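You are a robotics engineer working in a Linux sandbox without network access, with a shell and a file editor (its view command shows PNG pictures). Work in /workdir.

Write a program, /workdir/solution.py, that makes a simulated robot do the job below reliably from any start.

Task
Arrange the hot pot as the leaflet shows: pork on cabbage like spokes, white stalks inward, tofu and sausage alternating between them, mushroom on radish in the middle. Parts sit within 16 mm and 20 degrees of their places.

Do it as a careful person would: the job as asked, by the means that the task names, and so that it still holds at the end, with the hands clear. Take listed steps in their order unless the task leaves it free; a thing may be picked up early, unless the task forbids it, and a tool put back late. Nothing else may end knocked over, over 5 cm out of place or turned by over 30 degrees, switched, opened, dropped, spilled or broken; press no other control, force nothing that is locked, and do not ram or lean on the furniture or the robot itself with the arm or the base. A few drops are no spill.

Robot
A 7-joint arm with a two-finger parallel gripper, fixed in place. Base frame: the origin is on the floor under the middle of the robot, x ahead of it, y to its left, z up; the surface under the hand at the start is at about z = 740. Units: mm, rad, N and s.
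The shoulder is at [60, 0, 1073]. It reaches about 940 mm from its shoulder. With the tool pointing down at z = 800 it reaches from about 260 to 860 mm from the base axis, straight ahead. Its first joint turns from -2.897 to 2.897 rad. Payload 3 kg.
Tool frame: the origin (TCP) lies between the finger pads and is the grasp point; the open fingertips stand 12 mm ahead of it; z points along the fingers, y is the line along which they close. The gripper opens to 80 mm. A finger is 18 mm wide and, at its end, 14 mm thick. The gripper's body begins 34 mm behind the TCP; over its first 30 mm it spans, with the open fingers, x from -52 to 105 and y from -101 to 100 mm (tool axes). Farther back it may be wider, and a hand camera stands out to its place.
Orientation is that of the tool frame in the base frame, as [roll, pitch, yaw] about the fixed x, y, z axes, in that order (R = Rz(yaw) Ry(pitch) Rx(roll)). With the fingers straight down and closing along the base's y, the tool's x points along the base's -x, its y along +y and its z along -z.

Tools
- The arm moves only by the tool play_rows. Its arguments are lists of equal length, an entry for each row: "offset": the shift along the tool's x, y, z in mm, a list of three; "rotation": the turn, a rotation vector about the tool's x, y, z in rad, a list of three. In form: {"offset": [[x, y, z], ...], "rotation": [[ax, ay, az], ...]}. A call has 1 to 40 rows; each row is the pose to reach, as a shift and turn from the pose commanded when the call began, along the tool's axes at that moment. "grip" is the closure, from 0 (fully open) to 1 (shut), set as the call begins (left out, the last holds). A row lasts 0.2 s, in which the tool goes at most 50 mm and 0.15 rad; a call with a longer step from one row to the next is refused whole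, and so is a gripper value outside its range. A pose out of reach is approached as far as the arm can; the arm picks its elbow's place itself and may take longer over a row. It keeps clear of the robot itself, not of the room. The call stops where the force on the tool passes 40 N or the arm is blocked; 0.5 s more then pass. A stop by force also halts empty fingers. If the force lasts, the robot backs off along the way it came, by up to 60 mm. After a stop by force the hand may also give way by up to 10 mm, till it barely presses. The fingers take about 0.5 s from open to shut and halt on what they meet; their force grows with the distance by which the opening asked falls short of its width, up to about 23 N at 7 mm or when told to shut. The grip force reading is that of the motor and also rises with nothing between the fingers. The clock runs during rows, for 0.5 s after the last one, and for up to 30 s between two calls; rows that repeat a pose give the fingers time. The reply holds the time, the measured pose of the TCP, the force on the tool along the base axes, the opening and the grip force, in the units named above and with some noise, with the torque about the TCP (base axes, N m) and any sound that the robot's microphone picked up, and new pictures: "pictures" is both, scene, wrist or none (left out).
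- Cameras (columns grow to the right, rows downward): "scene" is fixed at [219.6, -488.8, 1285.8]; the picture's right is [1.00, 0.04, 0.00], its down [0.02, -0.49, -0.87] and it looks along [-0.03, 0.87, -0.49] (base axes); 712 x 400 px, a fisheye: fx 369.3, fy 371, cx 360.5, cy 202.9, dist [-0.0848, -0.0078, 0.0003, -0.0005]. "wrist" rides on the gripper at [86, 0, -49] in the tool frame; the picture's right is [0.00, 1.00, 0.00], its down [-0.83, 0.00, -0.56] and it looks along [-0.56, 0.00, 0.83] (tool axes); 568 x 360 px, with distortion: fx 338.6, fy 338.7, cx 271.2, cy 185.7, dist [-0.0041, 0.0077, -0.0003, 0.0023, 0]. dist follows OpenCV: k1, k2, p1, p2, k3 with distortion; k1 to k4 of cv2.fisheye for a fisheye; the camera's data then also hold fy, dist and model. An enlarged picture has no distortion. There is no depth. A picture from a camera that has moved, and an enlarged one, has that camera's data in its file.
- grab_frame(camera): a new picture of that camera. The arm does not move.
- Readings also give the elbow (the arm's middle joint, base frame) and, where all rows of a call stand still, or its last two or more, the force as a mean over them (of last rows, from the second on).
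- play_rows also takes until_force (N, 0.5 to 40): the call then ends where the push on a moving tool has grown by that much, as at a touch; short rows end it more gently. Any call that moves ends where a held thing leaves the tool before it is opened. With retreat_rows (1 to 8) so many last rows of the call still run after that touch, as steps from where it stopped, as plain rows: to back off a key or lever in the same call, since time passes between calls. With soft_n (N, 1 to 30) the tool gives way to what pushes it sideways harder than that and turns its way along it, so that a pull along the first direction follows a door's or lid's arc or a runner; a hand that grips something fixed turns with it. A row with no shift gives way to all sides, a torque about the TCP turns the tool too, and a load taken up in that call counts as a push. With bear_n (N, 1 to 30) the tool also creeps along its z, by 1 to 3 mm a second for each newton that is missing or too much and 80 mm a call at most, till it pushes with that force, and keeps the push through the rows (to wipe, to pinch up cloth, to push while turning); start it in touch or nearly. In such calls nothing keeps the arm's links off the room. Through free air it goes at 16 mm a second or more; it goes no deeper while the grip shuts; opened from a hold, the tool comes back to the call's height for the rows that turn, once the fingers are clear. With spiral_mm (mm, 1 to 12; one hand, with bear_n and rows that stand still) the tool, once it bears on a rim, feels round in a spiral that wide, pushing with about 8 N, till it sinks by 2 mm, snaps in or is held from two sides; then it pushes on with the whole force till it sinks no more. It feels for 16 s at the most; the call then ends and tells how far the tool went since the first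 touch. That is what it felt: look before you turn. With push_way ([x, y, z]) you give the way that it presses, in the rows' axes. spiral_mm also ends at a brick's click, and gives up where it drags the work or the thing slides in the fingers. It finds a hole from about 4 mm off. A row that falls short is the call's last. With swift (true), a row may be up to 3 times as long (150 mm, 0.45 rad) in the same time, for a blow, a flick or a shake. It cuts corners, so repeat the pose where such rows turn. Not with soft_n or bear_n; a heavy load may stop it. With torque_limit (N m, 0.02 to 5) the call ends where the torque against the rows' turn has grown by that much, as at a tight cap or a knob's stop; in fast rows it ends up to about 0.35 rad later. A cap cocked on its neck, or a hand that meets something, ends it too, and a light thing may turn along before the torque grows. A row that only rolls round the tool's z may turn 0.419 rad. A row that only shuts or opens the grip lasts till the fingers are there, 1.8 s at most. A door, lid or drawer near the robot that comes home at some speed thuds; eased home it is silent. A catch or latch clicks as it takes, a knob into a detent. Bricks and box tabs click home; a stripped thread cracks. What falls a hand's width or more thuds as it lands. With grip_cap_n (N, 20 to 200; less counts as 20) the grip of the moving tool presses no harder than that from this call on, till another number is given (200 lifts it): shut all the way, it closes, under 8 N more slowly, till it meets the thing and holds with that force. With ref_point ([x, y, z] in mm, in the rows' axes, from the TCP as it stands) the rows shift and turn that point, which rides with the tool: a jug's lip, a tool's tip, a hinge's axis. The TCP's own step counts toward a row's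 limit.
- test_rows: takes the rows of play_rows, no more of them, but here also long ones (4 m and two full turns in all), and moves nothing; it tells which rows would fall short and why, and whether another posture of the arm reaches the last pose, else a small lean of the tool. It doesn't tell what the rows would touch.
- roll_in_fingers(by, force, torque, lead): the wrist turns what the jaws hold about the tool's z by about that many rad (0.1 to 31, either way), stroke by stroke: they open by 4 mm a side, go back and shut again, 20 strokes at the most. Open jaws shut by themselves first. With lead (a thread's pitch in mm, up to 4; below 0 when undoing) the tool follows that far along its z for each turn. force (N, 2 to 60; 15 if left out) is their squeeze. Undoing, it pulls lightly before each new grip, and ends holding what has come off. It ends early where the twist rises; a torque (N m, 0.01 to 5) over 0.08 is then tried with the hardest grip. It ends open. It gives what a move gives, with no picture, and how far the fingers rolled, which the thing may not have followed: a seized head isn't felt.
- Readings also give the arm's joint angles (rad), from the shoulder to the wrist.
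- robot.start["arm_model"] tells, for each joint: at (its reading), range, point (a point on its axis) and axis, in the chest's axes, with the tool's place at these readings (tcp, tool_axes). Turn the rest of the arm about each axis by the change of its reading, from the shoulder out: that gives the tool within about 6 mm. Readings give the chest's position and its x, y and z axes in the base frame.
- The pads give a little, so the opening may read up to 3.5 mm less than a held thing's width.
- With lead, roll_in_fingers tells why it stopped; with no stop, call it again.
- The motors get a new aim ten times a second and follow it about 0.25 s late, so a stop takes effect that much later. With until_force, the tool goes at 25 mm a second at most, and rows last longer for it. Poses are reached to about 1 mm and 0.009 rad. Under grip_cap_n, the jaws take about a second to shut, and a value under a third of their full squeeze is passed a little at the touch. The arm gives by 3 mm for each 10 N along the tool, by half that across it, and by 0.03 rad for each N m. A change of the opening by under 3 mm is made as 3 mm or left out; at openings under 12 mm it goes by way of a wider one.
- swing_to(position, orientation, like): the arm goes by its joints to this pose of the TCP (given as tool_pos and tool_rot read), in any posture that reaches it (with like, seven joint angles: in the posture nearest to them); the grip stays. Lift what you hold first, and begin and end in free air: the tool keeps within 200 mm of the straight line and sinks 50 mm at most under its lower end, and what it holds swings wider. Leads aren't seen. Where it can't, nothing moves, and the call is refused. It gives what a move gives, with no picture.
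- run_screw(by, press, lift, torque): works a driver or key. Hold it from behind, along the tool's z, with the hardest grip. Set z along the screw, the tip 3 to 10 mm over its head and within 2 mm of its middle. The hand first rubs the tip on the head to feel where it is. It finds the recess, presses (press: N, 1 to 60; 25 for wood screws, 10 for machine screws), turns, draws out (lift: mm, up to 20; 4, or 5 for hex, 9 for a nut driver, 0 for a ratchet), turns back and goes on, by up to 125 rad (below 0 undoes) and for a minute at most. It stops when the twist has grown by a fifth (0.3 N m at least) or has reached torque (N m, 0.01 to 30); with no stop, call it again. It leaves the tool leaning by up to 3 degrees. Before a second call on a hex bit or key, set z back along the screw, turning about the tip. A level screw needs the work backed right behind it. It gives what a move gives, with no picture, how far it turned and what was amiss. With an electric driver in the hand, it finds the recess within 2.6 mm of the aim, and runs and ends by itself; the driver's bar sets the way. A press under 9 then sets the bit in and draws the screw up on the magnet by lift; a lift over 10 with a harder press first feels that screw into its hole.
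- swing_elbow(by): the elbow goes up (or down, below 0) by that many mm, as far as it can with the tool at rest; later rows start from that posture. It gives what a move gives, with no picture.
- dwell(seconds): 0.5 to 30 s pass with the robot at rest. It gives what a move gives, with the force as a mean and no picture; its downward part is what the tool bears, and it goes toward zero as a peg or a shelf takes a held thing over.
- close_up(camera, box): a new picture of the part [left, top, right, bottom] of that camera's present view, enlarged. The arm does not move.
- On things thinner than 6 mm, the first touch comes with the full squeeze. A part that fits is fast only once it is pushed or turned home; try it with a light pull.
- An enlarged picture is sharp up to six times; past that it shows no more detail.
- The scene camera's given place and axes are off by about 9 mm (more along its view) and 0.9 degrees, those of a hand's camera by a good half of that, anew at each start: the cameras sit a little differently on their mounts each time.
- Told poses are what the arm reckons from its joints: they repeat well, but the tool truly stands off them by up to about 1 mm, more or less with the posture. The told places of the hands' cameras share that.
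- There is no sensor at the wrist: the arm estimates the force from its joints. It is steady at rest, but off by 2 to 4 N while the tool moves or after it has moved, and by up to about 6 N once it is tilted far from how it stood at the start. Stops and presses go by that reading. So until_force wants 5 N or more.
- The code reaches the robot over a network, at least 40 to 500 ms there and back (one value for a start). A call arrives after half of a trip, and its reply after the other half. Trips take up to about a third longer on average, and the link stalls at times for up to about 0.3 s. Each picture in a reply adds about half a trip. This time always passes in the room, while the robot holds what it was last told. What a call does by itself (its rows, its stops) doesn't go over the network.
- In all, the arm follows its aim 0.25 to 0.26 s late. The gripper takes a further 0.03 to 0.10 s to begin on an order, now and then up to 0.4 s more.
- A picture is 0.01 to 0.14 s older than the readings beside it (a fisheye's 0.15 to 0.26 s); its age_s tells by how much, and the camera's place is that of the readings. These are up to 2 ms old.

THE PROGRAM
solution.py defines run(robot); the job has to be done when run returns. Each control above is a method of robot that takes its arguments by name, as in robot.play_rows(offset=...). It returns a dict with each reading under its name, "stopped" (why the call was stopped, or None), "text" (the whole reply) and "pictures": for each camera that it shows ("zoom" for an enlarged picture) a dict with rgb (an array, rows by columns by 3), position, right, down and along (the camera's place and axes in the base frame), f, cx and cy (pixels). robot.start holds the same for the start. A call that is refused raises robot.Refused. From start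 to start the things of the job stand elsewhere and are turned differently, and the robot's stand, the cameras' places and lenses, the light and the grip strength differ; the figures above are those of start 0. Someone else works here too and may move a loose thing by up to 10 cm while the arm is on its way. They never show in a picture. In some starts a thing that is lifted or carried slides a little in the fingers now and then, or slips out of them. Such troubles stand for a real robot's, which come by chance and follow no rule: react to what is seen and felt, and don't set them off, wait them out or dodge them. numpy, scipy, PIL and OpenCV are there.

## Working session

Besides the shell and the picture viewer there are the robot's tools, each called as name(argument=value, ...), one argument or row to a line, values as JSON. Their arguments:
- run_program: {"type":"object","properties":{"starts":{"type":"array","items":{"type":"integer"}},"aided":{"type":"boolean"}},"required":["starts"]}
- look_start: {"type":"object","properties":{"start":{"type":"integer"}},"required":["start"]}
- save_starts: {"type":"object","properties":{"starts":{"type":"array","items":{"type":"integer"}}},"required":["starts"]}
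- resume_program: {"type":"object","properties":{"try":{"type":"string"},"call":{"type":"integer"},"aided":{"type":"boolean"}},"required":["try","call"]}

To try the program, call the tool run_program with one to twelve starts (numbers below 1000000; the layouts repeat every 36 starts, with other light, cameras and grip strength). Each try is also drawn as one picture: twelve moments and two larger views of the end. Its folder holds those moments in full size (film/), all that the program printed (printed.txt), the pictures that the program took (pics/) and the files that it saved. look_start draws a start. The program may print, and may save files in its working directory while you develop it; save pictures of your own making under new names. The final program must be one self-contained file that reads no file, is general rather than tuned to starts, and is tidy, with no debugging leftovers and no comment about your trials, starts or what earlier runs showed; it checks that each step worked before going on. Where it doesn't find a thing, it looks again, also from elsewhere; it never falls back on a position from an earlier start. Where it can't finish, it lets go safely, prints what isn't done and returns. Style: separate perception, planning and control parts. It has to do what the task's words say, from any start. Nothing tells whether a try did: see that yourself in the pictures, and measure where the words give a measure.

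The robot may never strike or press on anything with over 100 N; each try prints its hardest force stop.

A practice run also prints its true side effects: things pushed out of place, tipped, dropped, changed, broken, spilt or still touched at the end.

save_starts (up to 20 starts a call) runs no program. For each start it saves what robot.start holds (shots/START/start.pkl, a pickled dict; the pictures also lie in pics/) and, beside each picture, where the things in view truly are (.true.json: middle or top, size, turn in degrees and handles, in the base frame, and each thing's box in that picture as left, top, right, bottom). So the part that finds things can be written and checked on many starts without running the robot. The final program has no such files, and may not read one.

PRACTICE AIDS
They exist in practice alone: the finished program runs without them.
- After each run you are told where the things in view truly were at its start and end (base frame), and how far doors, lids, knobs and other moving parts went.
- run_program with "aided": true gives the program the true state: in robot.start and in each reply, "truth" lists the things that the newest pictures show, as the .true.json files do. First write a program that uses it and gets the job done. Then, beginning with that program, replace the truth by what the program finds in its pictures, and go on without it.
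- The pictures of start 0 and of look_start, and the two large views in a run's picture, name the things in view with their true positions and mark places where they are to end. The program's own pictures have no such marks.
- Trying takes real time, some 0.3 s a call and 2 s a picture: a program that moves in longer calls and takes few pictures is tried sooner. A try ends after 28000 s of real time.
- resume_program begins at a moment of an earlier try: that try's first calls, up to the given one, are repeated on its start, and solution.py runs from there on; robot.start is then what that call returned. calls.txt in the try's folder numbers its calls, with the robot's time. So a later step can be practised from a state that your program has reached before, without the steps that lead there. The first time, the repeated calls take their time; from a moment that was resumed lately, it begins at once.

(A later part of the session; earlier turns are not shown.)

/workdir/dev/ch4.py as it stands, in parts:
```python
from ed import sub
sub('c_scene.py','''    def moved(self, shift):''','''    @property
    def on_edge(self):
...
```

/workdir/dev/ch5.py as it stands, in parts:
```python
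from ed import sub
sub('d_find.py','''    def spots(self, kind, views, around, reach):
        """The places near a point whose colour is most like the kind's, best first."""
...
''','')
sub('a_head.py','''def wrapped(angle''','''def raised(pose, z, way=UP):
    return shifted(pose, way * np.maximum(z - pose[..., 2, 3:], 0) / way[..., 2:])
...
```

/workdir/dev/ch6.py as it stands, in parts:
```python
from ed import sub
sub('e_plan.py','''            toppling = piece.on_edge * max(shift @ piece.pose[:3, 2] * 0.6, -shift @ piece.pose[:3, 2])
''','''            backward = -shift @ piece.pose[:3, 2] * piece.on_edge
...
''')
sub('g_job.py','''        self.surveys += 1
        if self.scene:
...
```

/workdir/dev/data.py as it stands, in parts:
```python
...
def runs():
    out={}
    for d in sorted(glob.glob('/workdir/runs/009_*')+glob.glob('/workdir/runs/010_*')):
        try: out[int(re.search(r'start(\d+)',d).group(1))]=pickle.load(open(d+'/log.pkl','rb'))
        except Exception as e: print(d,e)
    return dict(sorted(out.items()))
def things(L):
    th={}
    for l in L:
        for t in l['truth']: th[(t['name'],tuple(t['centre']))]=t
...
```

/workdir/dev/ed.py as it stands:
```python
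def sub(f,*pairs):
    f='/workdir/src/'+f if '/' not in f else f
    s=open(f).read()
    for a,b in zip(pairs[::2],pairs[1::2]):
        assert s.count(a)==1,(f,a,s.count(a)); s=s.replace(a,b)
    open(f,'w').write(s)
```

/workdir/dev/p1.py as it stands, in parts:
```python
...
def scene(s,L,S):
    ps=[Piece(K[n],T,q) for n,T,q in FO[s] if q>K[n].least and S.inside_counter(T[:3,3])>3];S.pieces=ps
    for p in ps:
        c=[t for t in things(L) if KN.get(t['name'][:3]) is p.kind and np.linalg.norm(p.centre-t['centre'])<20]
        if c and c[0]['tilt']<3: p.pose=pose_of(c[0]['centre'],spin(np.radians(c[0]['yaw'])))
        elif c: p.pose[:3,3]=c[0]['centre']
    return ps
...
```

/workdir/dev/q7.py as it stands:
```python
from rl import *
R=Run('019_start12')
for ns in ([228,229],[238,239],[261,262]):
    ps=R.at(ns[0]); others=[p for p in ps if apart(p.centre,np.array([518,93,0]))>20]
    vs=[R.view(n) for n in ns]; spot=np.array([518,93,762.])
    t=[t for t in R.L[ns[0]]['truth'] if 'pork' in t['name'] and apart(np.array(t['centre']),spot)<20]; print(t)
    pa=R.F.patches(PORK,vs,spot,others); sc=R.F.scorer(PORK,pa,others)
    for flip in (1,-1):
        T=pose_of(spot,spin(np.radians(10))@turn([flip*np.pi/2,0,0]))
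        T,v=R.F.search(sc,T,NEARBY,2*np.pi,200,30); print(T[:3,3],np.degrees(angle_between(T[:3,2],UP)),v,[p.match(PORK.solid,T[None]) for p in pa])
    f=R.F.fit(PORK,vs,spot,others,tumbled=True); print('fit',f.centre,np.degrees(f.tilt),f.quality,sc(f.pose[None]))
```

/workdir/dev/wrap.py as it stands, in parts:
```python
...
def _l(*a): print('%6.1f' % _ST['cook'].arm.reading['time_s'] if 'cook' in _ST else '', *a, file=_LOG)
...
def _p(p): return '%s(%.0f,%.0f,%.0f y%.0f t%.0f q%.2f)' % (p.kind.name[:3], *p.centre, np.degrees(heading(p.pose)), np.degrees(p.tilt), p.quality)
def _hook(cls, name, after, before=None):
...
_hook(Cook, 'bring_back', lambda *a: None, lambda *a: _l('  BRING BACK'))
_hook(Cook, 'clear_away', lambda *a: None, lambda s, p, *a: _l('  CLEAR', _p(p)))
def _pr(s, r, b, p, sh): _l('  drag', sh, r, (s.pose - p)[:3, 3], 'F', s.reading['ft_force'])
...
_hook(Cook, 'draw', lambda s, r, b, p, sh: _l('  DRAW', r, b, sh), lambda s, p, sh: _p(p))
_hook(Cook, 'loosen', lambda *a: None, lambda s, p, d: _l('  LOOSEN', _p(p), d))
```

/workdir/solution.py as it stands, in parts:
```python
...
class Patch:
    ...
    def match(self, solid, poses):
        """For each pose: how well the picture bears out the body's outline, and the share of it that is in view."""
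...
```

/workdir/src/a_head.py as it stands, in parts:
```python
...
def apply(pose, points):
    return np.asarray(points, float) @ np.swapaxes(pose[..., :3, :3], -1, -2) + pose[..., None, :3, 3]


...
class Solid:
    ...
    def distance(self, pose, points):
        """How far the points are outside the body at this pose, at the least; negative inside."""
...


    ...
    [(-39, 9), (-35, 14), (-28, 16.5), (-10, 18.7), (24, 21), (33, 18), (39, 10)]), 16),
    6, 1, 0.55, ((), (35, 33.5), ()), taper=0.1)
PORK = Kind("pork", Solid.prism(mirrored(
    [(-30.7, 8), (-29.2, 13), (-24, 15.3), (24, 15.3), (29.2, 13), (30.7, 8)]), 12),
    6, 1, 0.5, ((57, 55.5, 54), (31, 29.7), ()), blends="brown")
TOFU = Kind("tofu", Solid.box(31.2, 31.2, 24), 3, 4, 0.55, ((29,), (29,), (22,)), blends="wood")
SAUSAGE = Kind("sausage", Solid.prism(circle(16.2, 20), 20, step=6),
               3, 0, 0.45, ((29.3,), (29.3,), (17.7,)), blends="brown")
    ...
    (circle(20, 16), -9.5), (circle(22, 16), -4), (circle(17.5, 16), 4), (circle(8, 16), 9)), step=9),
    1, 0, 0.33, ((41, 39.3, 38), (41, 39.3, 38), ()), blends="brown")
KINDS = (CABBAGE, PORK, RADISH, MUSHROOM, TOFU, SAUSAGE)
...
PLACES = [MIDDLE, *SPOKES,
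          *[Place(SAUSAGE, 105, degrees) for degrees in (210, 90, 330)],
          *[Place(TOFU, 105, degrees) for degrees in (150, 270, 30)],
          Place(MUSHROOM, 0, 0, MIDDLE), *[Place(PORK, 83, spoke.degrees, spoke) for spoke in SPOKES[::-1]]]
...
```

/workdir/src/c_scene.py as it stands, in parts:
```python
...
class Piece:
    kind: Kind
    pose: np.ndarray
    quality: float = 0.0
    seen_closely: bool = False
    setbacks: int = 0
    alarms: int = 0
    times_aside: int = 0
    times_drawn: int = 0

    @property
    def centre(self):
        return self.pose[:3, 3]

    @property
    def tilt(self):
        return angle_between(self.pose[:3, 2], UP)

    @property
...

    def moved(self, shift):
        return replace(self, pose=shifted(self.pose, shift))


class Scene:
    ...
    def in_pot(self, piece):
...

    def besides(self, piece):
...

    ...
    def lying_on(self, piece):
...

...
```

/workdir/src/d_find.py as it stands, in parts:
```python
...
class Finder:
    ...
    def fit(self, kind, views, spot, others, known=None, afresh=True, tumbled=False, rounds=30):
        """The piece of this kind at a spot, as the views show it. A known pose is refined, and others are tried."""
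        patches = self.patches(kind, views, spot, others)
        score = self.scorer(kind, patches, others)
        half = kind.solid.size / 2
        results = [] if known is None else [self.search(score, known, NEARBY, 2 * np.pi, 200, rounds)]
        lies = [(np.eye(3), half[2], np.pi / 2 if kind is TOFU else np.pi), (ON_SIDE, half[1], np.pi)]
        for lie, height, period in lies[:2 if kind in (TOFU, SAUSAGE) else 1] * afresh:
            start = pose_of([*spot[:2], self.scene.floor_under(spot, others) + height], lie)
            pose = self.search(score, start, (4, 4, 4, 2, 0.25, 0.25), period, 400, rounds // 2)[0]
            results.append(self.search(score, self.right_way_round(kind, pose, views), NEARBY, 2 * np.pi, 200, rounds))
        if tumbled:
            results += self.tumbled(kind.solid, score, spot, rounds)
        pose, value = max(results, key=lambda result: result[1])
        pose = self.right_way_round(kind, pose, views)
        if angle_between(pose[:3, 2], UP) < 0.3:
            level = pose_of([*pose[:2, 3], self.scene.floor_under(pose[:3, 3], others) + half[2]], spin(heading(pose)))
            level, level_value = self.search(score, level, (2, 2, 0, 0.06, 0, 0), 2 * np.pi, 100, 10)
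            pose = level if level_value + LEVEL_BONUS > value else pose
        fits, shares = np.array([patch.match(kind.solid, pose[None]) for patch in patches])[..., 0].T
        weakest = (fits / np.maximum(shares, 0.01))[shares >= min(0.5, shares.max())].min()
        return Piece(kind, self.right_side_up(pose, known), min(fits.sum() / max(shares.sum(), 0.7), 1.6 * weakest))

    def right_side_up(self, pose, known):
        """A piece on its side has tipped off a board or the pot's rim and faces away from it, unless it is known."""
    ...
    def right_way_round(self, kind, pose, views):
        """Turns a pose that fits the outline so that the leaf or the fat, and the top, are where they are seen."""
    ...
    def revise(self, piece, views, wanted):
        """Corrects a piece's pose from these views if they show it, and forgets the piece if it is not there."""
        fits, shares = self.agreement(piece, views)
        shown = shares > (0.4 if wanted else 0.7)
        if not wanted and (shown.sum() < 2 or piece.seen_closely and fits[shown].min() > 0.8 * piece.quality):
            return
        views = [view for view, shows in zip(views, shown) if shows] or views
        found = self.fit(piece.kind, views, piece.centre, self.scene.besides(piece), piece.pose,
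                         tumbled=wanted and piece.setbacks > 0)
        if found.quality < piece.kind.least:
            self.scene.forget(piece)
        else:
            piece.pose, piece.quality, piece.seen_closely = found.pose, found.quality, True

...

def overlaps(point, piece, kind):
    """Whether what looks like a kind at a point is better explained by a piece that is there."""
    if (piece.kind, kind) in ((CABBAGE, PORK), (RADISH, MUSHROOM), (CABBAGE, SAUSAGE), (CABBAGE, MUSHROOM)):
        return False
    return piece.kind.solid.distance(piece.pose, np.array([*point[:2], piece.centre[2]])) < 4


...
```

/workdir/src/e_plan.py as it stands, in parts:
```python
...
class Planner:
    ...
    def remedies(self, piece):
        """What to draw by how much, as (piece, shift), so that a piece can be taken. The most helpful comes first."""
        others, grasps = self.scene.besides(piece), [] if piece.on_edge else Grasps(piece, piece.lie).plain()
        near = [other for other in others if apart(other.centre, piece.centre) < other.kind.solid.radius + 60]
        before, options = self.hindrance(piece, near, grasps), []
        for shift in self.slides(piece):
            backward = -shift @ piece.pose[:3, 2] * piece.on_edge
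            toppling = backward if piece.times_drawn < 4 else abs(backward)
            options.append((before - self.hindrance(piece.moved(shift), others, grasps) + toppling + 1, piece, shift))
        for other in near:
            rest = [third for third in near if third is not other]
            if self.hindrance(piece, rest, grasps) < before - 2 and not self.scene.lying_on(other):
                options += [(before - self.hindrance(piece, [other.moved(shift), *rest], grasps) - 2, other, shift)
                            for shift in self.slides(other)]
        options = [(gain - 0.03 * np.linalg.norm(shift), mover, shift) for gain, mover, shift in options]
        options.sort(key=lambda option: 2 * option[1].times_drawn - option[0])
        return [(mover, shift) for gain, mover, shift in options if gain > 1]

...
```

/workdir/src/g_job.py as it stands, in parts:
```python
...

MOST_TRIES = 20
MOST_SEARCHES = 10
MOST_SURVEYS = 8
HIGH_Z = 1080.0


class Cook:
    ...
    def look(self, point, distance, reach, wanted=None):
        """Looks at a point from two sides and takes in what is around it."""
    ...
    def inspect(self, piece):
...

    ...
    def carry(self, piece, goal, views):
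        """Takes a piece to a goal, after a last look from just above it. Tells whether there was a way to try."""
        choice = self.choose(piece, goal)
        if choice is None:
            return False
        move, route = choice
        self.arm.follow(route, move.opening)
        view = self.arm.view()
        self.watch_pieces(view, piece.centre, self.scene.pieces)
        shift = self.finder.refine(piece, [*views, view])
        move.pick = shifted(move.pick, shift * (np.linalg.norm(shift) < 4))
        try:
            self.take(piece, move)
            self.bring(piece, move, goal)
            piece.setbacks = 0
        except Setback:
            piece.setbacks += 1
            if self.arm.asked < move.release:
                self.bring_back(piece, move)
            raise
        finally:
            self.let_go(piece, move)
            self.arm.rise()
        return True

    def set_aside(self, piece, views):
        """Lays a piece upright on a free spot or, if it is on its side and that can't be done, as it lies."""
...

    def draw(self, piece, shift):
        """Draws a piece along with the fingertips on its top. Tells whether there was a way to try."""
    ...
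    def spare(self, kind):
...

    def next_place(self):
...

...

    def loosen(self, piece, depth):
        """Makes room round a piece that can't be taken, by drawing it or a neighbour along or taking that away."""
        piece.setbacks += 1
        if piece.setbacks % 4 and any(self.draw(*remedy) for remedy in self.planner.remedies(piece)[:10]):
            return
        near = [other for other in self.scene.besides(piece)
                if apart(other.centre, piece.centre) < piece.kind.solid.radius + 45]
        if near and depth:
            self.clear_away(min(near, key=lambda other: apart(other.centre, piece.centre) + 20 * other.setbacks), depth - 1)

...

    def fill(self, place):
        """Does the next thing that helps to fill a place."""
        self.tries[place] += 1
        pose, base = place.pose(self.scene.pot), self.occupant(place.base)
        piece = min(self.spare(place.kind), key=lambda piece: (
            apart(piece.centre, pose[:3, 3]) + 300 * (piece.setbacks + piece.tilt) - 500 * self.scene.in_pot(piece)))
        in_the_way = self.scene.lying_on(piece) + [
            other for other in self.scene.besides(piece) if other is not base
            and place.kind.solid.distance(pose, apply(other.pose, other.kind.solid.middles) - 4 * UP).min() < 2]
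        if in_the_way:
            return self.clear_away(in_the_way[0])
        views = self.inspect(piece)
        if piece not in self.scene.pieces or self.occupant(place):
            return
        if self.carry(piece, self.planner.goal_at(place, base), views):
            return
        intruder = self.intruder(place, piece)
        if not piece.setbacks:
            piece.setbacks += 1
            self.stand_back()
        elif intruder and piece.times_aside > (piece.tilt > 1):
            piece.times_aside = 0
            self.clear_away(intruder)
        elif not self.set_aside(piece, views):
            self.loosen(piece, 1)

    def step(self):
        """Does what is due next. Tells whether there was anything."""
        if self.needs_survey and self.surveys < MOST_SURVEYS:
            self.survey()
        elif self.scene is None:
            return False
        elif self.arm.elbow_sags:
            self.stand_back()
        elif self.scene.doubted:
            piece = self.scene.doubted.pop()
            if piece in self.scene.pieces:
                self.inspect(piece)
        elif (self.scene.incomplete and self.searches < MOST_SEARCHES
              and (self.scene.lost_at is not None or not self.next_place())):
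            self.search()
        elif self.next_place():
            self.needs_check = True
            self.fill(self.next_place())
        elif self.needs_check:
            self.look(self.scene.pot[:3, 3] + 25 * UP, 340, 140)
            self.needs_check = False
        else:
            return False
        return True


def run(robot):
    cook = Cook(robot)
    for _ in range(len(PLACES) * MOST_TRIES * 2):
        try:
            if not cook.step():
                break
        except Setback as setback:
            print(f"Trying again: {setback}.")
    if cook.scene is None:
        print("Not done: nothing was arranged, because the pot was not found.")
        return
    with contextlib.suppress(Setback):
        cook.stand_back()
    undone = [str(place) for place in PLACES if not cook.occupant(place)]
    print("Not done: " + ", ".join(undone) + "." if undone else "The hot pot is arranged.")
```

```bash
cd /workdir; cp -r src dev/src_v3; cd dev; cat ed.py; cat > ch7.py <<'E'
from ed import sub
sub('a_head.py',
"6, 1, 0.55, ((), (35, 33.5), ()), taper=0.1)", "6, 1, 0.55, ((), (34.5,), ()), taper=0.125)",
"((57, 55.5, 54), (31, 29.7), ())", "((57, 55.5), (31, 30), ())",
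"((41, 39.3, 38), (41, 39.3, 38), ())", "((37.3,), (37.3,), ())")
sub('c_scene.py',
"    times_drawn: int = 0\n", "    times_drawn: int = 0\n    times_stuck: int = 0\n",
'''    def moved(self, shift):
''','''    def gap_to(self, other):
        return self.kind.solid.distance(self.pose, apply(other.pose, other.kind.solid.middles)).min()

    def moved(self, shift):
''')
sub('d_find.py',
'''        for lie, height, period in lies[:2 if kind in (TOFU, SAUSAGE) else 1] * afresh:''',
'''        for lie, height, period in lies[:2 if tumbled or kind in (TOFU, SAUSAGE) else 1] * afresh:''',
'''        pose, value = max(results, key=lambda result: result[1])
        pose = self.right_way_round(kind, pose, views)
''','''        pose, value = max(results, key=lambda result: result[1] + 0.5 * tumbled * quality(kind, result[0], patches))
        pose = self.right_way_round(kind, pose, views)
''',
'''        fits, shares = np.array([patch.match(kind.solid, pose[None]) for patch in patches])[..., 0].T
        weakest = (fits / np.maximum(shares, 0.01))[shares >= min(0.5, shares.max())].min()
        return Piece(kind, self.right_side_up(pose, known), min(fits.sum() / max(shares.sum(), 0.7), 1.6 * weakest))
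''','''        return Piece(kind, self.right_side_up(pose, known), quality(kind, pose, patches))
''',
'''        found = self.fit(piece.kind, views, piece.centre, self.scene.besides(piece), piece.pose,
                         tumbled=wanted and piece.setbacks > 0)
''','''        suspect = piece.setbacks > 0 or piece.quality < piece.kind.least + 0.15
        found = self.fit(piece.kind, views, piece.centre, self.scene.besides(piece), piece.pose,
                         tumbled=wanted and suspect)
''',
'''def overlaps(point, piece, kind):''','''def quality(kind, pose, patches):
    """How well all the views bear out the outline of a piece at this pose."""
    fits, shares = np.array([patch.match(kind.solid, pose[None]) for patch in patches])[..., 0].T
    weakest = (fits / np.maximum(shares, 0.01))[shares >= min(0.5, shares.max())].min()
    return min(fits.sum() / max(shares.sum(), 0.7), 1.6 * weakest)


def overlaps(point, piece, kind):''')
sub('e_plan.py',
"< before - 2 and not self.scene.lying_on(other):", "< before - 2 and self.scene.lying_on(other) in ([], [piece]):")
s=open('../src/g_job.py').read()
a=s.index('    def loosen('); b=s.index('    def fill(')
s=s[:a]+'''    def stuck(self):
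        """A piece that is being worked free in the pot, or None. What was taken out for its sake has to wait."""
        return next((piece for piece in self.scene.pieces if 0 < piece.times_stuck < MOST_TRIES
                     and self.scene.in_pot(piece) and piece in self.spare(piece.kind)), None)

    def take_away(self, piece):
        """Sets a piece aside after a close look. Tells whether it is gone or there was a way to try."""
        views = self.inspect(piece)
        return piece not in self.scene.pieces or self.set_aside(piece, views)

    def loosen(self, piece):
        """Helps a piece that can't be taken: draws it along, takes a neighbour away, or else draws a neighbour."""
        piece.setbacks += 1
        piece.times_stuck += 1
        remedies = self.planner.remedies(piece)
        own = [shift for mover, shift in remedies if mover is piece and piece.times_stuck % 3]
        near = [other for other in sorted(self.scene.besides(piece), key=piece.gap_to)
                if piece.gap_to(other) < 45 and not self.scene.lying_on(other)]
        if not (any(self.draw(piece, shift) for shift in own[:10]) or any(map(self.take_away, near))
                or any(self.draw(*remedy) for remedy in remedies[:20])):
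            piece.times_stuck += 3

    def clear_away(self, piece):
        piece = (self.scene.lying_on(piece) + [piece])[0]
        if not self.take_away(piece):
            self.loosen(piece)

'''+s[b:]
open('../src/g_job.py','w').write(s)
sub('g_job.py',
"self.loosen(piece, 1)", "self.loosen(piece)",
'''            piece.setbacks = 0
        except Setback:''','''            piece.setbacks = piece.times_stuck = 0
        except TROUBLES:''',
'''        elif self.next_place():
''','''        elif self.stuck():
            self.clear_away(self.stuck())
        elif self.next_place():
''',
"MOST_TRIES = 20\n", "MOST_STEPS = 300\nMOST_TRIES = 20\n",
"HIGH_Z = 1080.0\n", "HIGH_Z = 1080.0\nTROUBLES = (Setback, ValueError, IndexError, cv2.error)  # the last three come of pictures that show too little\n",
'''    for _ in range(len(PLACES) * MOST_TRIES * 2):''','''    for _ in range(MOST_STEPS):''',
'''        except Setback as setback:
            print(f"Trying again: {setback}.")''','''        except TROUBLES as trouble:
            print(f"Trying again: {trouble}.")''',
"contextlib.suppress(Setback)", "contextlib.suppress(*TROUBLES)")
s=open('wrap.py').read()
s=s.replace("lambda s, p, d: _l('  LOOSEN', _p(p), d))","lambda s, p: _l('  LOOSEN', _p(p), p.times_stuck))")
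s=s.replace("_hook(Cook, 'clear_away',","_hook(Cook, 'take_away',")
s=s.replace("""            raise
        after(""","""            raise
        except Exception as e:
            if not getattr(e, 'told', 0): e.told = 1; _l('ERROR', _tb.format_exc())
            raise
        after(""")
open('wrap.py','w').write(s)
E
python3 ch7.py; cd ..; dev/build.sh; export OMP_NUM_THREADS=1; python3 dev/q7.py | grep "^fit"; awk 'length>120' solution.py | head -40 | cut -c1-60 | wc -l; grep -n "FILL tofu at 150 degrees try 1\|FILL pork at 180 degrees try 3\|FILL sausage at 330 degrees try 1" runs/019_start{9,10,11,12}/log.txt
```

```text
def sub(f,*pairs):
    f='/workdir/src/'+f if '/' not in f else f
    s=open(f).read()
    for a,b in zip(pairs[::2],pairs[1::2]):
        assert s.count(a)==1,(f,a,s.count(a)); s=s.replace(a,b)
    open(f,'w').write(s)
2037 solution.py
fit [519.32  87.3  768.34] 52.693984388082676 0.47863594247386065 [0.73]
fit [518.73  95.02 761.96] 88.73665258386771 0.6665122690273654 [0.57]
fit [518.72  92.07 763.99] 98.76088627611895 0.731201298967685 [0.68]
25
runs/019_start9/log.txt:126: 795.3 FILL tofu at 150 degrees try 1 call 413 cpu 219
runs/019_start10/log.txt:130: 810.1 FILL sausage at 330 degrees try 1 call 416 cpu 235
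runs/019_start10/log.txt:199:1188.8 FILL pork at 180 degrees try 3 call 619 cpu 340
runs/019_start11/log.txt:125: 799.9 FILL tofu at 150 degrees try 1 call 409 cpu 227
runs/019_start12/log.txt:130: 867.0 FILL tofu at 150 degrees try 1 call 422 cpu 254
runs/019_start12/log.txt:344:2397.2 FILL sausage at 330 degrees try 1 call 1071 cpu 866
```

run_program(
  starts=[39,42,55,43,49,51,52,54,56,57,50,53],
  aided=true,
)

```text
start 39: the program ran to its end; ended at 1251 s after 679 calls; force stops 0; side effects: none; picture: runs/023_start39/film.png
truly, at the start (base frame, mm): shallow pot middle [452.0, -89.0, 765.0], turned -90.0 degrees; cabbage stack middle [321.0, 362.0, 760.0], turned 20.0 degrees; pork slice middle [276.0, -327.0, 754.0], turned -51.0 degrees; tofu cube middle [292.0, -571.0, 756.0], turned 85.0 degrees; cabbage stack middle [345.0, 260.0, 760.0], turned -27.0 degrees; pork slice middle [298.0, -423.0, 758.0], turned 52.0 degrees; tofu cube middle [510.0, -401.0, 764.0], turned -171.0 degrees; cabbage stack middle [329.0, 176.0, 760.0], turned -6.0 degrees; pork slice middle [392.0, -526.0, 758.0], turned -137.0 degrees; tofu cube middle [565.0, -556.0, 759.0], turned 163.0 degrees; cabbage stack middle [436.0, 353.0, 760.0], turned -47.0 degrees; pork slice middle [430.0, -348.0, 758.0], turned 1.0 degrees; blood sausage slice middle [650.0, -457.0, 750.0], turned -103.0 degrees; cabbage stack middle [443.0, 244.0, 760.0], turned -4.0 degrees; pork slice middle [426.0, -411.0, 758.0], turned -7.0 degrees; blood sausage slice middle [626.0, -517.0, 750.0], turned 149.0 degrees
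truly, at the end (base frame, mm): shallow pot middle [452.0, -89.0, 765.0], turned -90.0 degrees; cabbage stack middle [452.0, -3.0, 754.0], turned 90.0 degrees; pork slice middle [524.0, -132.0, 768.0], turned -32.0 degrees; tofu cube middle [506.0, -183.0, 758.0], turned -63.0 degrees; cabbage stack middle [377.0, -46.0, 754.0], turned 150.0 degrees; pork slice middle [379.0, -48.0, 768.0], turned 149.0 degrees; tofu cube middle [503.0, -4.0, 758.0], turned -30.0 degrees; cabbage stack middle [377.0, -132.0, 754.0], turned -150.0 degrees; pork slice middle [379.0, -132.0, 768.0], turned -151.0 degrees; tofu cube middle [352.0, -89.0, 758.0], turned -2.0 degrees; cabbage stack middle [526.0, -47.0, 754.0], turned 30.0 degrees; pork slice middle [452.0, -5.0, 768.0], turned 89.0 degrees; blood sausage slice middle [402.0, -4.0, 756.0], turned 15.0 degrees; cabbage stack middle [527.0, -135.0, 754.0], turned -30.0 degrees; pork slice middle [525.0, -48.0, 768.0], turned 28.0 degrees; blood sausage slice middle [551.0, -90.0, 756.0], turned -148.0 degrees
The hot pot is arranged.

start 42: the program ran to its end; ended at 1539 s after 773 calls; force stops 0; side effects: none; picture: runs/023_start42/film.png
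truly, at the start (base frame, mm): shallow pot middle [451.0, -242.0, 765.0], turned -90.0 degrees; cabbage stack middle [326.0, 214.0, 760.0], turned -108.0 degrees; pork slice middle [306.0, -505.0, 758.0], turned -82.0 degrees; tofu cube middle [366.0, -704.0, 759.0], turned -136.0 degrees; cabbage stack middle [337.0, 117.0, 760.0], turned 2.0 degrees; pork slice middle [358.0, -625.0, 758.0], turned -101.0 degrees; tofu cube middle [499.0, -572.0, 764.0], turned -88.0 degrees; cabbage stack middle [337.0, 27.0, 760.0], turned 101.0 degrees; pork slice middle [286.0, -635.0, 757.0], turned -173.0 degrees; tofu cube middle [499.0, -720.0, 756.0], turned -176.0 degrees; cabbage stack middle [439.0, 202.0, 760.0], turned 8.0 degrees; pork slice middle [390.0, -511.0, 758.0], turned -145.0 degrees; blood sausage slice middle [586.0, -665.0, 762.0], turned 61.0 degrees; cabbage stack middle [447.0, 128.0, 760.0], turned 5.0 degrees; pork slice middle [430.0, -572.0, 758.0], turned 2.0 degrees; blood sausage slice middle [580.0, -538.0, 762.0], turned 173.0 degrees
truly, at the end (base frame, mm): shallow pot middle [451.0, -242.0, 765.0], turned -90.0 degrees; cabbage stack middle [452.0, -155.0, 754.0], turned 91.0 degrees; pork slice middle [378.0, -199.0, 768.0], turned 150.0 degrees; tofu cube middle [342.0, -242.0, 758.0], turned -89.0 degrees; cabbage stack middle [375.0, -197.0, 754.0], turned 153.0 degrees; pork slice middle [377.0, -283.0, 768.0], turned -151.0 degrees; tofu cube middle [501.0, -155.0, 758.0], turned -121.0 degrees; cabbage stack middle [451.0, -327.0, 754.0], turned -89.0 degrees; pork slice middle [450.0, -327.0, 768.0], turned -92.0 degrees; tofu cube middle [502.0, -334.0, 758.0], turned -155.0 degrees; cabbage stack middle [525.0, -198.0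, 754.0], turned 29.0 degrees; pork slice middle [524.0, -199.0, 768.0], turned 29.0 degrees; blood sausage slice middle [398.0, -335.0, 756.0], turned -173.0 degrees; cabbage stack middle [525.0, -285.0, 754.0], turned -29.0 degrees; pork slice middle [524.0, -284.0, 768.0], turned -32.0 degrees; blood sausage slice middle [550.0, -242.0, 756.0], turned -45.0 degrees
Trying again: a piece of cabbage has moved.
Trying again: the hand ended 42 mm short (None).
The hot pot is arranged.

start 55: the program ran to its end; ended at 2282 s after 1151 calls; force stops 0; side effects: none; picture: runs/023_start55/film.png
truly, at the start (base frame, mm): shallow pot middle [469.0, 348.0, 765.0], turned -47.0 degrees; cabbage stack middle [43.0, 499.0, 760.0], turned -151.0 degrees; pork slice middle [519.0, 44.0, 758.0], turned -118.0 degrees; tofu cube middle [648.0, 216.0, 764.0], turned 43.0 degrees; cabbage stack middle [141.0, 483.0, 760.0], turned 42.0 degrees; pork slice middle [590.0, -23.0, 758.0], turned 122.0 degrees; tofu cube middle [830.0, 48.0, 760.0], turned -101.0 degrees; cabbage stack middle [195.0, 432.0, 760.0], turned 43.0 degrees; pork slice middle [651.0, -92.0, 758.0], turned 112.0 degrees; tofu cube middle [774.0, 73.0, 764.0], turned -47.0 degrees; cabbage stack middle [141.0, 614.0, 760.0], turned 151.0 degrees; pork slice middle [628.0, 115.0, 758.0], turned -155.0 degrees; blood sausage slice middle [857.0, 214.0, 750.0], turned 147.0 degrees; cabbage stack middle [217.0, 562.0, 760.0], turned 46.0 degrees; pork slice middle [682.0, -11.0, 758.0], turned -92.0 degrees; blood sausage slice middle [829.0, 185.0, 756.0], turned -41.0 degrees
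truly, at the end (base frame, mm): shallow pot middle [469.0, 348.0, 765.0], turned -47.0 degrees; cabbage stack middle [494.0, 430.0, 754.0], turned 73.0 degrees; pork slice middle [493.0, 429.0, 768.0], turned 71.0 degrees; tofu cube middle [446.0, 446.0, 758.0], turned -78.0 degrees; cabbage stack middle [410.0, 412.0, 754.0], turned 132.0 degrees; pork slice middle [387.0, 330.0, 768.0], turned -169.0 degrees; tofu cube middle [564.0, 319.0, 758.0], turned 161.0 degrees; cabbage stack middle [443.0, 267.0, 754.0], turned -106.0 degrees; pork slice middle [444.0, 268.0, 768.0], turned -110.0 degrees; tofu cube middle [396.0, 281.0, 758.0], turned 43.0 degrees; cabbage stack middle [385.0, 330.0, 754.0], turned -168.0 degrees; pork slice middle [411.0, 410.0, 768.0], turned 132.0 degrees; blood sausage slice middle [543.0, 416.0, 756.0], turned -136.0 degrees; cabbage stack middle [552.0, 367.0, 754.0], turned 13.0 degrees; pork slice middle [551.0, 367.0, 768.0], turned 11.0 degrees; blood sausage slice middle [494.0, 247.0, 756.0], turned -170.0 degrees
Trying again: a piece of cabbage has moved.
Trying again: the pot has moved.
Trying again: the pot has moved.
Trying again: the pot has moved.
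Trying again: the pot has moved.
Trying again: the pot has moved.
Trying again: the pot has moved.
Trying again: the pot has moved.
Trying again: a piece of pork has moved.
The hot pot is arranged.

start 43: the program ran to its end; ended at 1463 s after 802 calls; force stops 0; side effects: none; picture: runs/023_start43/film.png
truly, at the start (base frame, mm): shallow pot middle [519.0, 326.0, 765.0], turned -44.0 degrees; cabbage stack middle [115.0, 560.0, 757.0], turned 17.0 degrees; pork slice middle [605.0, 64.0, 758.0], turned 123.0 degrees; tofu cube middle [748.0, 175.0, 764.0], turned -43.0 degrees; cabbage stack middle [167.0, 470.0, 760.0], turned -26.0 degrees; pork slice middle [655.0, -4.0, 758.0], turned -72.0 degrees; tofu cube middle [799.0, 122.0, 764.0], turned -44.0 degrees; cabbage stack middle [270.0, 431.0, 760.0], turned 42.0 degrees; pork slice middle [701.0, -91.0, 755.0], turned -25.0 degrees; tofu cube middle [822.0, -42.0, 758.0], turned -146.0 degrees; cabbage stack middle [237.0, 633.0, 760.0], turned 101.0 degrees; pork slice middle [681.0, 123.0, 758.0], turned -51.0 degrees; blood sausage slice middle [916.0, 226.0, 750.0], turned 1.0 degrees; cabbage stack middle [296.0, 561.0, 760.0], turned 44.0 degrees; pork slice middle [749.0, 74.0, 758.0], turned 45.0 degrees; blood sausage slice middle [922.0, 121.0, 762.0], turned 101.0 degrees
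truly, at the end (base frame, mm): shallow pot middle [517.0, 327.0, 765.0], turned -44.0 degrees; cabbage stack middle [455.0, 387.0, 754.0], turned 136.0 degrees; pork slice middle [460.0, 383.0, 768.0], turned 133.0 degrees; tofu cube middle [492.0, 423.0, 758.0], turned 16.0 degrees; cabbage stack middle [434.0, 303.0, 754.0], turned -164.0 degrees; pork slice middle [442.0, 306.0, 768.0], turned -165.0 degrees; tofu cube middle [449.0, 255.0, 758.0], turned -134.0 degrees; cabbage stack middle [496.0, 242.0, 754.0], turned -105.0 degrees; pork slice middle [578.0, 268.0, 768.0], turned -45.0 degrees; tofu cube middle [624.0, 301.0, 758.0], turned 77.0 degrees; cabbage stack middle [538.0, 409.0, 754.0], turned 76.0 degrees; pork slice middle [497.0, 245.0, 768.0], turned -106.0 degrees; blood sausage slice middle [550.0, 222.0, 756.0], turned -92.0 degrees; cabbage stack middle [598.0, 349.0, 754.0], turned 16.0 degrees; pork slice middle [538.0, 408.0, 768.0], turned 75.0 degrees; blood sausage slice middle [588.0, 399.0, 756.0], turned 76.0 degrees
Trying again: the hand ended 9 mm short (None).
Trying again: the hand ended 11 mm short (None).
Trying again: the hand ended 9 mm short (None).
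Trying again: the tofu has slipped out.
Trying again: the pork has slipped out.
Trying again: the pork has slipped out.
The hot pot is arranged.

start 49: the program ran to its end; ended at 1051 s after 599 calls; force stops 0; side effects: none; picture: runs/023_start49/film.png
truly, at the start (base frame, mm): shallow pot middle [525.0, 254.0, 765.0], turned -45.0 degrees; cabbage stack middle [90.0, 463.0, 758.0], turned 150.0 degrees; pork slice middle [585.0, -15.0, 758.0], turned -85.0 degrees; tofu cube middle [895.0, -24.0, 760.0], turned -102.0 degrees; cabbage stack middle [181.0, 407.0, 760.0], turned 152.0 degrees; pork slice middle [677.0, -61.0, 758.0], turned 46.0 degrees; tofu cube middle [723.0, 76.0, 764.0], turned -3.0 degrees; cabbage stack middle [235.0, 308.0, 758.0], turned 87.0 degrees; pork slice middle [730.0, -113.0, 758.0], turned 41.0 degrees; tofu cube middle [794.0, -138.0, 758.0], turned 163.0 degrees; cabbage stack middle [194.0, 562.0, 759.0], turned -56.0 degrees; pork slice middle [675.0, 29.0, 758.0], turned -45.0 degrees; blood sausage slice middle [817.0, 178.0, 757.0], turned -154.0 degrees; cabbage stack middle [296.0, 491.0, 760.0], turned 44.0 degrees; pork slice middle [765.0, 14.0, 758.0], turned 136.0 degrees; blood sausage slice middle [875.0, 52.0, 762.0], turned -52.0 degrees
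truly, at the end (base frame, mm): shallow pot middle [525.0, 254.0, 765.0], turned -45.0 degrees; cabbage stack middle [548.0, 335.0, 754.0], turned 75.0 degrees; pork slice middle [468.0, 310.0, 768.0], turned 132.0 degrees; tofu cube middle [450.0, 175.0, 758.0], turned 135.0 degrees; cabbage stack middle [443.0, 231.0, 754.0], turned -165.0 degrees; pork slice middle [444.0, 231.0, 768.0], turned -167.0 degrees; tofu cube middle [502.0, 349.0, 758.0], turned -164.0 degrees; cabbage stack middle [607.0, 275.0, 754.0], turned 15.0 degrees; pork slice middle [505.0, 171.0, 768.0], turned -106.0 degrees; tofu cube middle [629.0, 227.0, 758.0], turned -16.0 degrees; cabbage stack middle [467.0, 313.0, 754.0], turned 138.0 degrees; pork slice middle [547.0, 334.0, 768.0], turned 75.0 degrees; blood sausage slice middle [554.0, 157.0, 756.0], turned 59.0 degrees; cabbage stack middle [504.0, 171.0, 754.0], turned -104.0 degrees; pork slice middle [607.0, 273.0, 768.0], turned 14.0 degrees; blood sausage slice middle [596.0, 324.0, 756.0], turned -68.0 degrees
The hot pot is arranged.

start 51: the program ran to its end; ended at 1207 s after 709 calls; force stops 0; side effects: hp shiitake0 broken; picture: runs/023_start51/film.png
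truly, at the start (base frame, mm): shallow pot middle [516.0, 383.0, 765.0], turned -44.0 degrees; cabbage stack middle [61.0, 566.0, 756.0], turned 17.0 degrees; pork slice middle [532.0, 82.0, 756.0], turned 114.0 degrees; tofu cube middle [805.0, 24.0, 758.0], turned 63.0 degrees; cabbage stack middle [189.0, 509.0, 760.0], turned 41.0 degrees; pork slice middle [638.0, 48.0, 758.0], turned 46.0 degrees; tofu cube middle [754.0, 163.0, 764.0], turned -43.0 degrees; cabbage stack middle [268.0, 454.0, 760.0], turned 40.0 degrees; pork slice middle [709.0, -65.0, 755.0], turned 125.0 degrees; tofu cube middle [797.0, 126.0, 764.0], turned 69.0 degrees; cabbage stack middle [213.0, 690.0, 760.0], turned 43.0 degrees; pork slice middle [898.0, 137.0, 757.0], turned 129.0 degrees; blood sausage slice middle [708.0, 234.0, 762.0], turned 164.0 degrees; cabbage stack middle [262.0, 619.0, 760.0], turned 109.0 degrees; pork slice middle [657.0, 162.0, 758.0], turned 122.0 degrees; blood sausage slice middle [831.0, 179.0, 762.0], turned 156.0 degrees
truly, at the end (base frame, mm): shallow pot middle [516.0, 383.0, 765.0], turned -44.0 degrees; cabbage stack middle [457.0, 439.0, 754.0], turned 138.0 degrees; pork slice middle [501.0, 302.0, 768.0], turned -102.0 degrees; tofu cube middle [619.0, 359.0, 758.0], turned -105.0 degrees; cabbage stack middle [435.0, 361.0, 754.0], turned -164.0 degrees; pork slice middle [536.0, 465.0, 768.0], turned 74.0 degrees; tofu cube middle [488.0, 480.0, 758.0], turned 16.0 degrees; cabbage stack middle [577.0, 326.0, 754.0], turned -43.0 degrees; pork slice middle [596.0, 407.0, 768.0], turned 13.0 degrees; tofu cube middle [447.0, 313.0, 758.0], turned 47.0 degrees; cabbage stack middle [534.0, 463.0, 754.0], turned 77.0 degrees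; pork slice middle [576.0, 327.0, 768.0], turned -45.0 degrees; blood sausage slice middle [420.0, 409.0, 756.0], turned -94.0 degrees; cabbage stack middle [598.0, 408.0, 754.0], turned 16.0 degrees; pork slice middle [454.0, 439.0, 768.0], turned 135.0 degrees; blood sausage slice middle [543.0, 289.0, 756.0], turned 59.0 degrees
Trying again: the fingers closed on no mushroom.
Trying again: the fingers closed on no mushroom.
The hot pot is arranged.

start 52: the program ran to its end; ended at 1300 s after 732 calls; force stops 0; side effects: none; picture: runs/023_start52/film.png
truly, at the start (base frame, mm): shallow pot middle [451.0, -242.0, 765.0], turned -90.0 degrees; cabbage stack middle [287.0, 218.0, 760.0], turned 53.0 degrees; pork slice middle [437.0, -576.0, 758.0], turned -7.0 degrees; tofu cube middle [462.0, -460.0, 764.0], turned 108.0 degrees; cabbage stack middle [330.0, 108.0, 760.0], turned -8.0 degrees; pork slice middle [295.0, -532.0, 758.0], turned 55.0 degrees; tofu cube middle [281.0, -704.0, 752.0], turned -30.0 degrees; cabbage stack middle [275.0, 21.0, 760.0], turned -20.0 degrees; pork slice middle [336.0, -646.0, 758.0], turned -4.0 degrees; tofu cube middle [362.0, -567.0, 764.0], turned -150.0 degrees; cabbage stack middle [579.0, 225.0, 757.0], turned -82.0 degrees; pork slice middle [419.0, -513.0, 758.0], turned 174.0 degrees; blood sausage slice middle [600.0, -467.0, 758.0], turned 50.0 degrees; cabbage stack middle [440.0, 100.0, 760.0], turned -5.0 degrees; pork slice middle [357.0, -707.0, 753.0], turned 164.0 degrees; blood sausage slice middle [615.0, -643.0, 750.0], turned -27.0 degrees
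truly, at the end (base frame, mm): shallow pot middle [451.0, -242.0, 765.0], turned -90.0 degrees; cabbage stack middle [524.0, -200.0, 754.0], turned 30.0 degrees; pork slice middle [524.0, -199.0, 768.0], turned 28.0 degrees; tofu cube middle [500.0, -155.0, 758.0], turned 151.0 degrees; cabbage stack middle [375.0, -200.0, 754.0], turned 150.0 degrees; pork slice middle [378.0, -200.0, 768.0], turned 149.0 degrees; tofu cube middle [500.0, -329.0, 758.0], turned 121.0 degrees; cabbage stack middle [376.0, -286.0, 754.0], turned -149.0 degrees; pork slice middle [379.0, -286.0, 768.0], turned -151.0 degrees; tofu cube middle [351.0, -243.0, 758.0], turned 89.0 degrees; cabbage stack middle [451.0, -156.0, 754.0], turned 91.0 degrees; pork slice middle [451.0, -157.0, 768.0], turned 88.0 degrees; blood sausage slice middle [553.0, -244.0, 756.0], turned 98.0 degrees; cabbage stack middle [526.0, -285.0, 754.0], turned -28.0 degrees; pork slice middle [453.0, -326.0, 768.0], turned -91.0 degrees; blood sausage slice middle [397.0, -329.0, 756.0], turned -65.0 degrees
Trying again: the fingers closed on no cabbage.
The hot pot is arranged.

start 54: the program ran to its end; ended at 1507 s after 733 calls; force stops 0; side effects: none; picture: runs/023_start54/film.png
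truly, at the start (base frame, mm): shallow pot middle [384.0, 325.0, 765.0], turned -45.0 degrees; cabbage stack middle [-13.0, 566.0, 760.0], turned 153.0 degrees; pork slice middle [474.0, 62.0, 758.0], turned 126.0 degrees; tofu cube middle [578.0, 206.0, 764.0], turned 161.0 degrees; cabbage stack middle [47.0, 442.0, 760.0], turned -134.0 degrees; pork slice middle [536.0, 10.0, 758.0], turned 46.0 degrees; tofu cube middle [651.0, 125.0, 764.0], turned -43.0 degrees; cabbage stack middle [118.0, 417.0, 760.0], turned 30.0 degrees; pork slice middle [634.0, -63.0, 757.0], turned -51.0 degrees; tofu cube middle [747.0, 25.0, 758.0], turned -156.0 degrees; cabbage stack middle [82.0, 659.0, 760.0], turned -40.0 degrees; pork slice middle [524.0, 121.0, 758.0], turned -88.0 degrees; blood sausage slice middle [661.0, 265.0, 756.0], turned -176.0 degrees; cabbage stack middle [139.0, 562.0, 760.0], turned 45.0 degrees; pork slice middle [574.0, -79.0, 758.0], turned 131.0 degrees; blood sausage slice middle [735.0, 233.0, 750.0], turned -170.0 degrees
truly, at the end (base frame, mm): shallow pot middle [384.0, 325.0, 765.0], turned -45.0 degrees; cabbage stack middle [406.0, 408.0, 754.0], turned 76.0 degrees; pork slice middle [404.0, 407.0, 768.0], turned 74.0 degrees; tofu cube middle [357.0, 421.0, 758.0], turned 15.0 degrees; cabbage stack middle [301.0, 301.0, 754.0], turned -165.0 degrees; pork slice middle [302.0, 302.0, 768.0], turned -165.0 degrees; tofu cube middle [312.0, 254.0, 758.0], turned 135.0 degrees; cabbage stack middle [361.0, 240.0, 754.0], turned -103.0 degrees; pork slice middle [445.0, 264.0, 768.0], turned -47.0 degrees; tofu cube middle [489.0, 294.0, 758.0], turned 75.0 degrees; cabbage stack middle [323.0, 386.0, 754.0], turned 140.0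 degrees; pork slice middle [323.0, 384.0, 768.0], turned 134.0 degrees; blood sausage slice middle [455.0, 395.0, 756.0], turned 172.0 degrees; cabbage stack middle [467.0, 347.0, 754.0], turned 18.0 degrees; pork slice middle [363.0, 243.0, 768.0], turned -105.0 degrees; blood sausage slice middle [288.0, 350.0, 756.0], turned -94.0 degrees
Trying again: the fingers closed on no pork.
Trying again: the fingers closed on no pork.
Trying again: the pork has slipped out.
Trying again: the fingers closed on no pork.
Trying again: the pork has slipped out.
The hot pot is arranged.

start 56: the program ran to its end; ended at 1239 s after 590 calls; force stops 0; side effects: none; picture: runs/023_start56/film.png
truly, at the start (base frame, mm): shallow pot middle [459.0, 396.0, 765.0], turned -42.0 degrees; cabbage stack middle [64.0, 660.0, 759.0], turned 112.0 degrees; pork slice middle [509.0, 116.0, 758.0], turned -146.0 degrees; tofu cube middle [624.0, 80.0, 764.0], turned 48.0 degrees; cabbage stack middle [125.0, 492.0, 760.0], turned 62.0 degrees; pork slice middle [563.0, 49.0, 756.0], turned 38.0 degrees; tofu cube middle [749.0, 32.0, 758.0], turned 123.0 degrees; cabbage stack middle [220.0, 492.0, 760.0], turned 47.0 degrees; pork slice middle [662.0, 0.0, 758.0], turned 115.0 degrees; tofu cube middle [693.0, 235.0, 764.0], turned -165.0 degrees; cabbage stack middle [161.0, 688.0, 760.0], turned 47.0 degrees; pork slice middle [579.0, 175.0, 758.0], turned 64.0 degrees; blood sausage slice middle [753.0, 319.0, 750.0], turned -153.0 degrees; cabbage stack middle [214.0, 636.0, 760.0], turned 45.0 degrees; pork slice middle [682.0, 139.0, 758.0], turned 71.0 degrees; blood sausage slice middle [831.0, 308.0, 750.0], turned 73.0 degrees
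truly, at the end (base frame, mm): shallow pot middle [459.0, 396.0, 765.0], turned -42.0 degrees; cabbage stack middle [396.0, 452.0, 754.0], turned 138.0 degrees; pork slice middle [478.0, 478.0, 768.0], turned 77.0 degrees; tofu cube middle [394.0, 321.0, 758.0], turned 138.0 degrees; cabbage stack middle [381.0, 368.0, 754.0], turned -162.0 degrees; pork slice middle [522.0, 340.0, 768.0], turned -43.0 degrees; tofu cube middle [563.0, 376.0, 758.0], turned -12.0 degrees; cabbage stack middle [524.0, 338.0, 754.0], turned -42.0 degrees; pork slice middle [444.0, 313.0, 768.0], turned -103.0 degrees; tofu cube middle [429.0, 491.0, 758.0], turned -72.0 degrees; cabbage stack middle [477.0, 478.0, 754.0], turned 79.0 degrees; pork slice middle [397.0, 451.0, 768.0], turned 138.0 degrees; blood sausage slice middle [363.0, 415.0, 756.0], turned -138.0 degrees; cabbage stack middle [541.0, 422.0, 754.0], turned 19.0 degrees; pork slice middle [382.0, 367.0, 768.0], turned -164.0 degrees; blood sausage slice middle [526.0, 469.0, 756.0], turned 39.0 degrees
The hot pot is arranged.

start 57: the program ran to its end; ended at 1201 s after 614 calls; force stops 0; side effects: none; picture: runs/023_start57/film.png
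truly, at the start (base frame, mm): shallow pot middle [337.0, 413.0, 765.0], turned -46.0 degrees; cabbage stack middle [-21.0, 684.0, 760.0], turned 109.0 degrees; pork slice middle [409.0, 165.0, 758.0], turned -137.0 degrees; tofu cube middle [564.0, 298.0, 764.0], turned -114.0 degrees; cabbage stack middle [47.0, 612.0, 760.0], turned 39.0 degrees; pork slice middle [501.0, 116.0, 758.0], turned 46.0 degrees; tofu cube middle [548.0, 162.0, 764.0], turned -170.0 degrees; cabbage stack middle [94.0, 535.0, 760.0], turned 155.0 degrees; pork slice middle [519.0, 38.0, 758.0], turned -131.0 degrees; tofu cube middle [668.0, 179.0, 764.0], turned -47.0 degrees; cabbage stack middle [55.0, 744.0, 760.0], turned 77.0 degrees; pork slice middle [515.0, 235.0, 758.0], turned 46.0 degrees; blood sausage slice middle [747.0, 327.0, 750.0], turned -27.0 degrees; cabbage stack middle [128.0, 686.0, 760.0], turned 42.0 degrees; pork slice middle [752.0, 208.0, 758.0], turned -30.0 degrees; blood sausage slice middle [799.0, 264.0, 750.0], turned -58.0 degrees
truly, at the end (base frame, mm): shallow pot middle [337.0, 413.0, 765.0], turned -46.0 degrees; cabbage stack middle [254.0, 393.0, 754.0], turned -166.0 degrees; pork slice middle [278.0, 473.0, 768.0], turned 132.0 degrees; tofu cube middle [313.0, 510.0, 758.0], turned 104.0 degrees; cabbage stack middle [313.0, 330.0, 754.0], turned -105.0 degrees; pork slice middle [256.0, 393.0, 768.0], turned -168.0 degrees; tofu cube middle [265.0, 344.0, 758.0], turned -46.0 degrees; cabbage stack middle [278.0, 475.0, 754.0], turned 134.0 degrees; pork slice middle [313.0, 333.0, 768.0], turned -107.0 degrees; tofu cube middle [432.0, 385.0, 758.0], turned 74.0 degrees; cabbage stack middle [360.0, 492.0, 754.0], turned 75.0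 degrees; pork slice middle [360.0, 492.0, 768.0], turned 74.0 degrees; blood sausage slice middle [408.0, 482.0, 756.0], turned -34.0 degrees; cabbage stack middle [420.0, 432.0, 754.0], turned 17.0 degrees; pork slice middle [419.0, 431.0, 768.0], turned 11.0 degrees; blood sausage slice middle [362.0, 318.0, 756.0], turned -146.0 degrees
Trying again: a piece of tofu has moved.
The hot pot is arranged.

start 50: the program ran to its end; ended at 1313 s after 717 calls; force stops 0; side effects: none; picture: runs/023_start50/film.png
truly, at the start (base frame, mm): shallow pot middle [454.0, 250.0, 765.0], turned -48.0 degrees; cabbage stack middle [74.0, 520.0, 760.0], turned -97.0 degrees; pork slice middle [554.0, -8.0, 758.0], turned 43.0 degrees; tofu cube middle [670.0, 107.0, 764.0], turned -42.0 degrees; cabbage stack middle [135.0, 448.0, 760.0], turned 38.0 degrees; pork slice middle [607.0, -61.0, 758.0], turned 46.0 degrees; tofu cube middle [722.0, 54.0, 764.0], turned -43.0 degrees; cabbage stack middle [185.0, 393.0, 760.0], turned 39.0 degrees; pork slice middle [659.0, -113.0, 758.0], turned 41.0 degrees; tofu cube middle [693.0, -161.0, 759.0], turned 165.0 degrees; cabbage stack middle [167.0, 577.0, 760.0], turned 44.0 degrees; pork slice middle [631.0, 47.0, 758.0], turned 78.0 degrees; blood sausage slice middle [832.0, 10.0, 762.0], turned -84.0 degrees; cabbage stack middle [217.0, 522.0, 760.0], turned 41.0 degrees; pork slice middle [695.0, -28.0, 758.0], turned 33.0 degrees; blood sausage slice middle [808.0, 92.0, 762.0], turned 144.0 degrees
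truly, at the end (base frame, mm): shallow pot middle [454.0, 250.0, 765.0], turned -48.0 degrees; cabbage stack middle [395.0, 313.0, 754.0], turned 133.0 degrees; pork slice middle [478.0, 330.0, 768.0], turned 71.0 degrees; tofu cube middle [433.0, 347.0, 758.0], turned -77.0 degrees; cabbage stack middle [369.0, 231.0, 754.0], turned -167.0 degrees; pork slice middle [370.0, 231.0, 768.0], turned -170.0 degrees; tofu cube middle [380.0, 181.0, 758.0], turned 42.0 degrees; cabbage stack middle [427.0, 167.0, 754.0], turned -107.0 degrees; pork slice middle [428.0, 168.0, 768.0], turned -109.0 degrees; tofu cube middle [548.0, 219.0, 758.0], turned -108.0 degrees; cabbage stack middle [480.0, 332.0, 754.0], turned 72.0 degrees; pork slice middle [396.0, 312.0, 768.0], turned 131.0 degrees; blood sausage slice middle [474.0, 152.0, 756.0], turned -122.0 degrees; cabbage stack middle [537.0, 268.0, 754.0], turned 12.0 degrees; pork slice middle [536.0, 267.0, 768.0], turned 12.0 degrees; blood sausage slice middle [526.0, 317.0, 756.0], turned -79.0 degrees
Trying again: the fingers closed on no cabbage.
The hot pot is arranged.

start 53: the program ran to its end; ended at 1500 s after 854 calls; force stops 0; side effects: none; picture: runs/023_start53/film.png
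truly, at the start (base frame, mm): shallow pot middle [469.0, 282.0, 765.0], turned -47.0 degrees; cabbage stack middle [49.0, 483.0, 755.0], turned -55.0 degrees; pork slice middle [562.0, 1.0, 758.0], turned 120.0 degrees; tofu cube middle [721.0, 136.0, 764.0], turned -40.0 degrees; cabbage stack middle [161.0, 462.0, 760.0], turned -107.0 degrees; pork slice middle [647.0, -44.0, 758.0], turned 152.0 degrees; tofu cube middle [774.0, 85.0, 764.0], turned -41.0 degrees; cabbage stack middle [238.0, 412.0, 760.0], turned -100.0 degrees; pork slice middle [733.0, -117.0, 758.0], turned 140.0 degrees; tofu cube middle [859.0, 18.0, 764.0], turned 50.0 degrees; cabbage stack middle [208.0, 578.0, 760.0], turned 47.0 degrees; pork slice middle [650.0, 92.0, 758.0], turned -47.0 degrees; blood sausage slice middle [862.0, 159.0, 750.0], turned 57.0 degrees; cabbage stack middle [260.0, 526.0, 760.0], turned 44.0 degrees; pork slice middle [727.0, 35.0, 758.0], turned 48.0 degrees; blood sausage slice middle [881.0, 95.0, 762.0], turned -133.0 degrees
truly, at the end (base frame, mm): shallow pot middle [469.0, 282.0, 765.0], turned -47.0 degrees; cabbage stack middle [411.0, 344.0, 754.0], turned 136.0 degrees; pork slice middle [491.0, 364.0, 768.0], turned 72.0 degrees; tofu cube middle [447.0, 379.0, 758.0], turned 103.0 degrees; cabbage stack middle [382.0, 261.0, 754.0], turned -167.0 degrees; pork slice middle [386.0, 261.0, 768.0], turned -168.0 degrees; tofu cube middle [396.0, 211.0, 758.0], turned 43.0 degrees; cabbage stack middle [444.0, 198.0, 754.0], turned -106.0 degrees; pork slice middle [522.0, 223.0, 768.0], turned -48.0 degrees; tofu cube middle [565.0, 253.0, 758.0], turned -15.0 degrees; cabbage stack middle [493.0, 364.0, 754.0], turned 74.0 degrees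; pork slice middle [411.0, 343.0, 768.0], turned 129.0 degrees; blood sausage slice middle [373.0, 310.0, 756.0], turned -54.0 degrees; cabbage stack middle [552.0, 302.0, 754.0], turned 14.0 degrees; pork slice middle [551.0, 301.0, 768.0], turned 11.0 degrees; blood sausage slice middle [540.0, 350.0, 756.0], turned -153.0 degrees
Trying again: the cabbage has slipped out.
Not done: tofu at 150 degrees.
```

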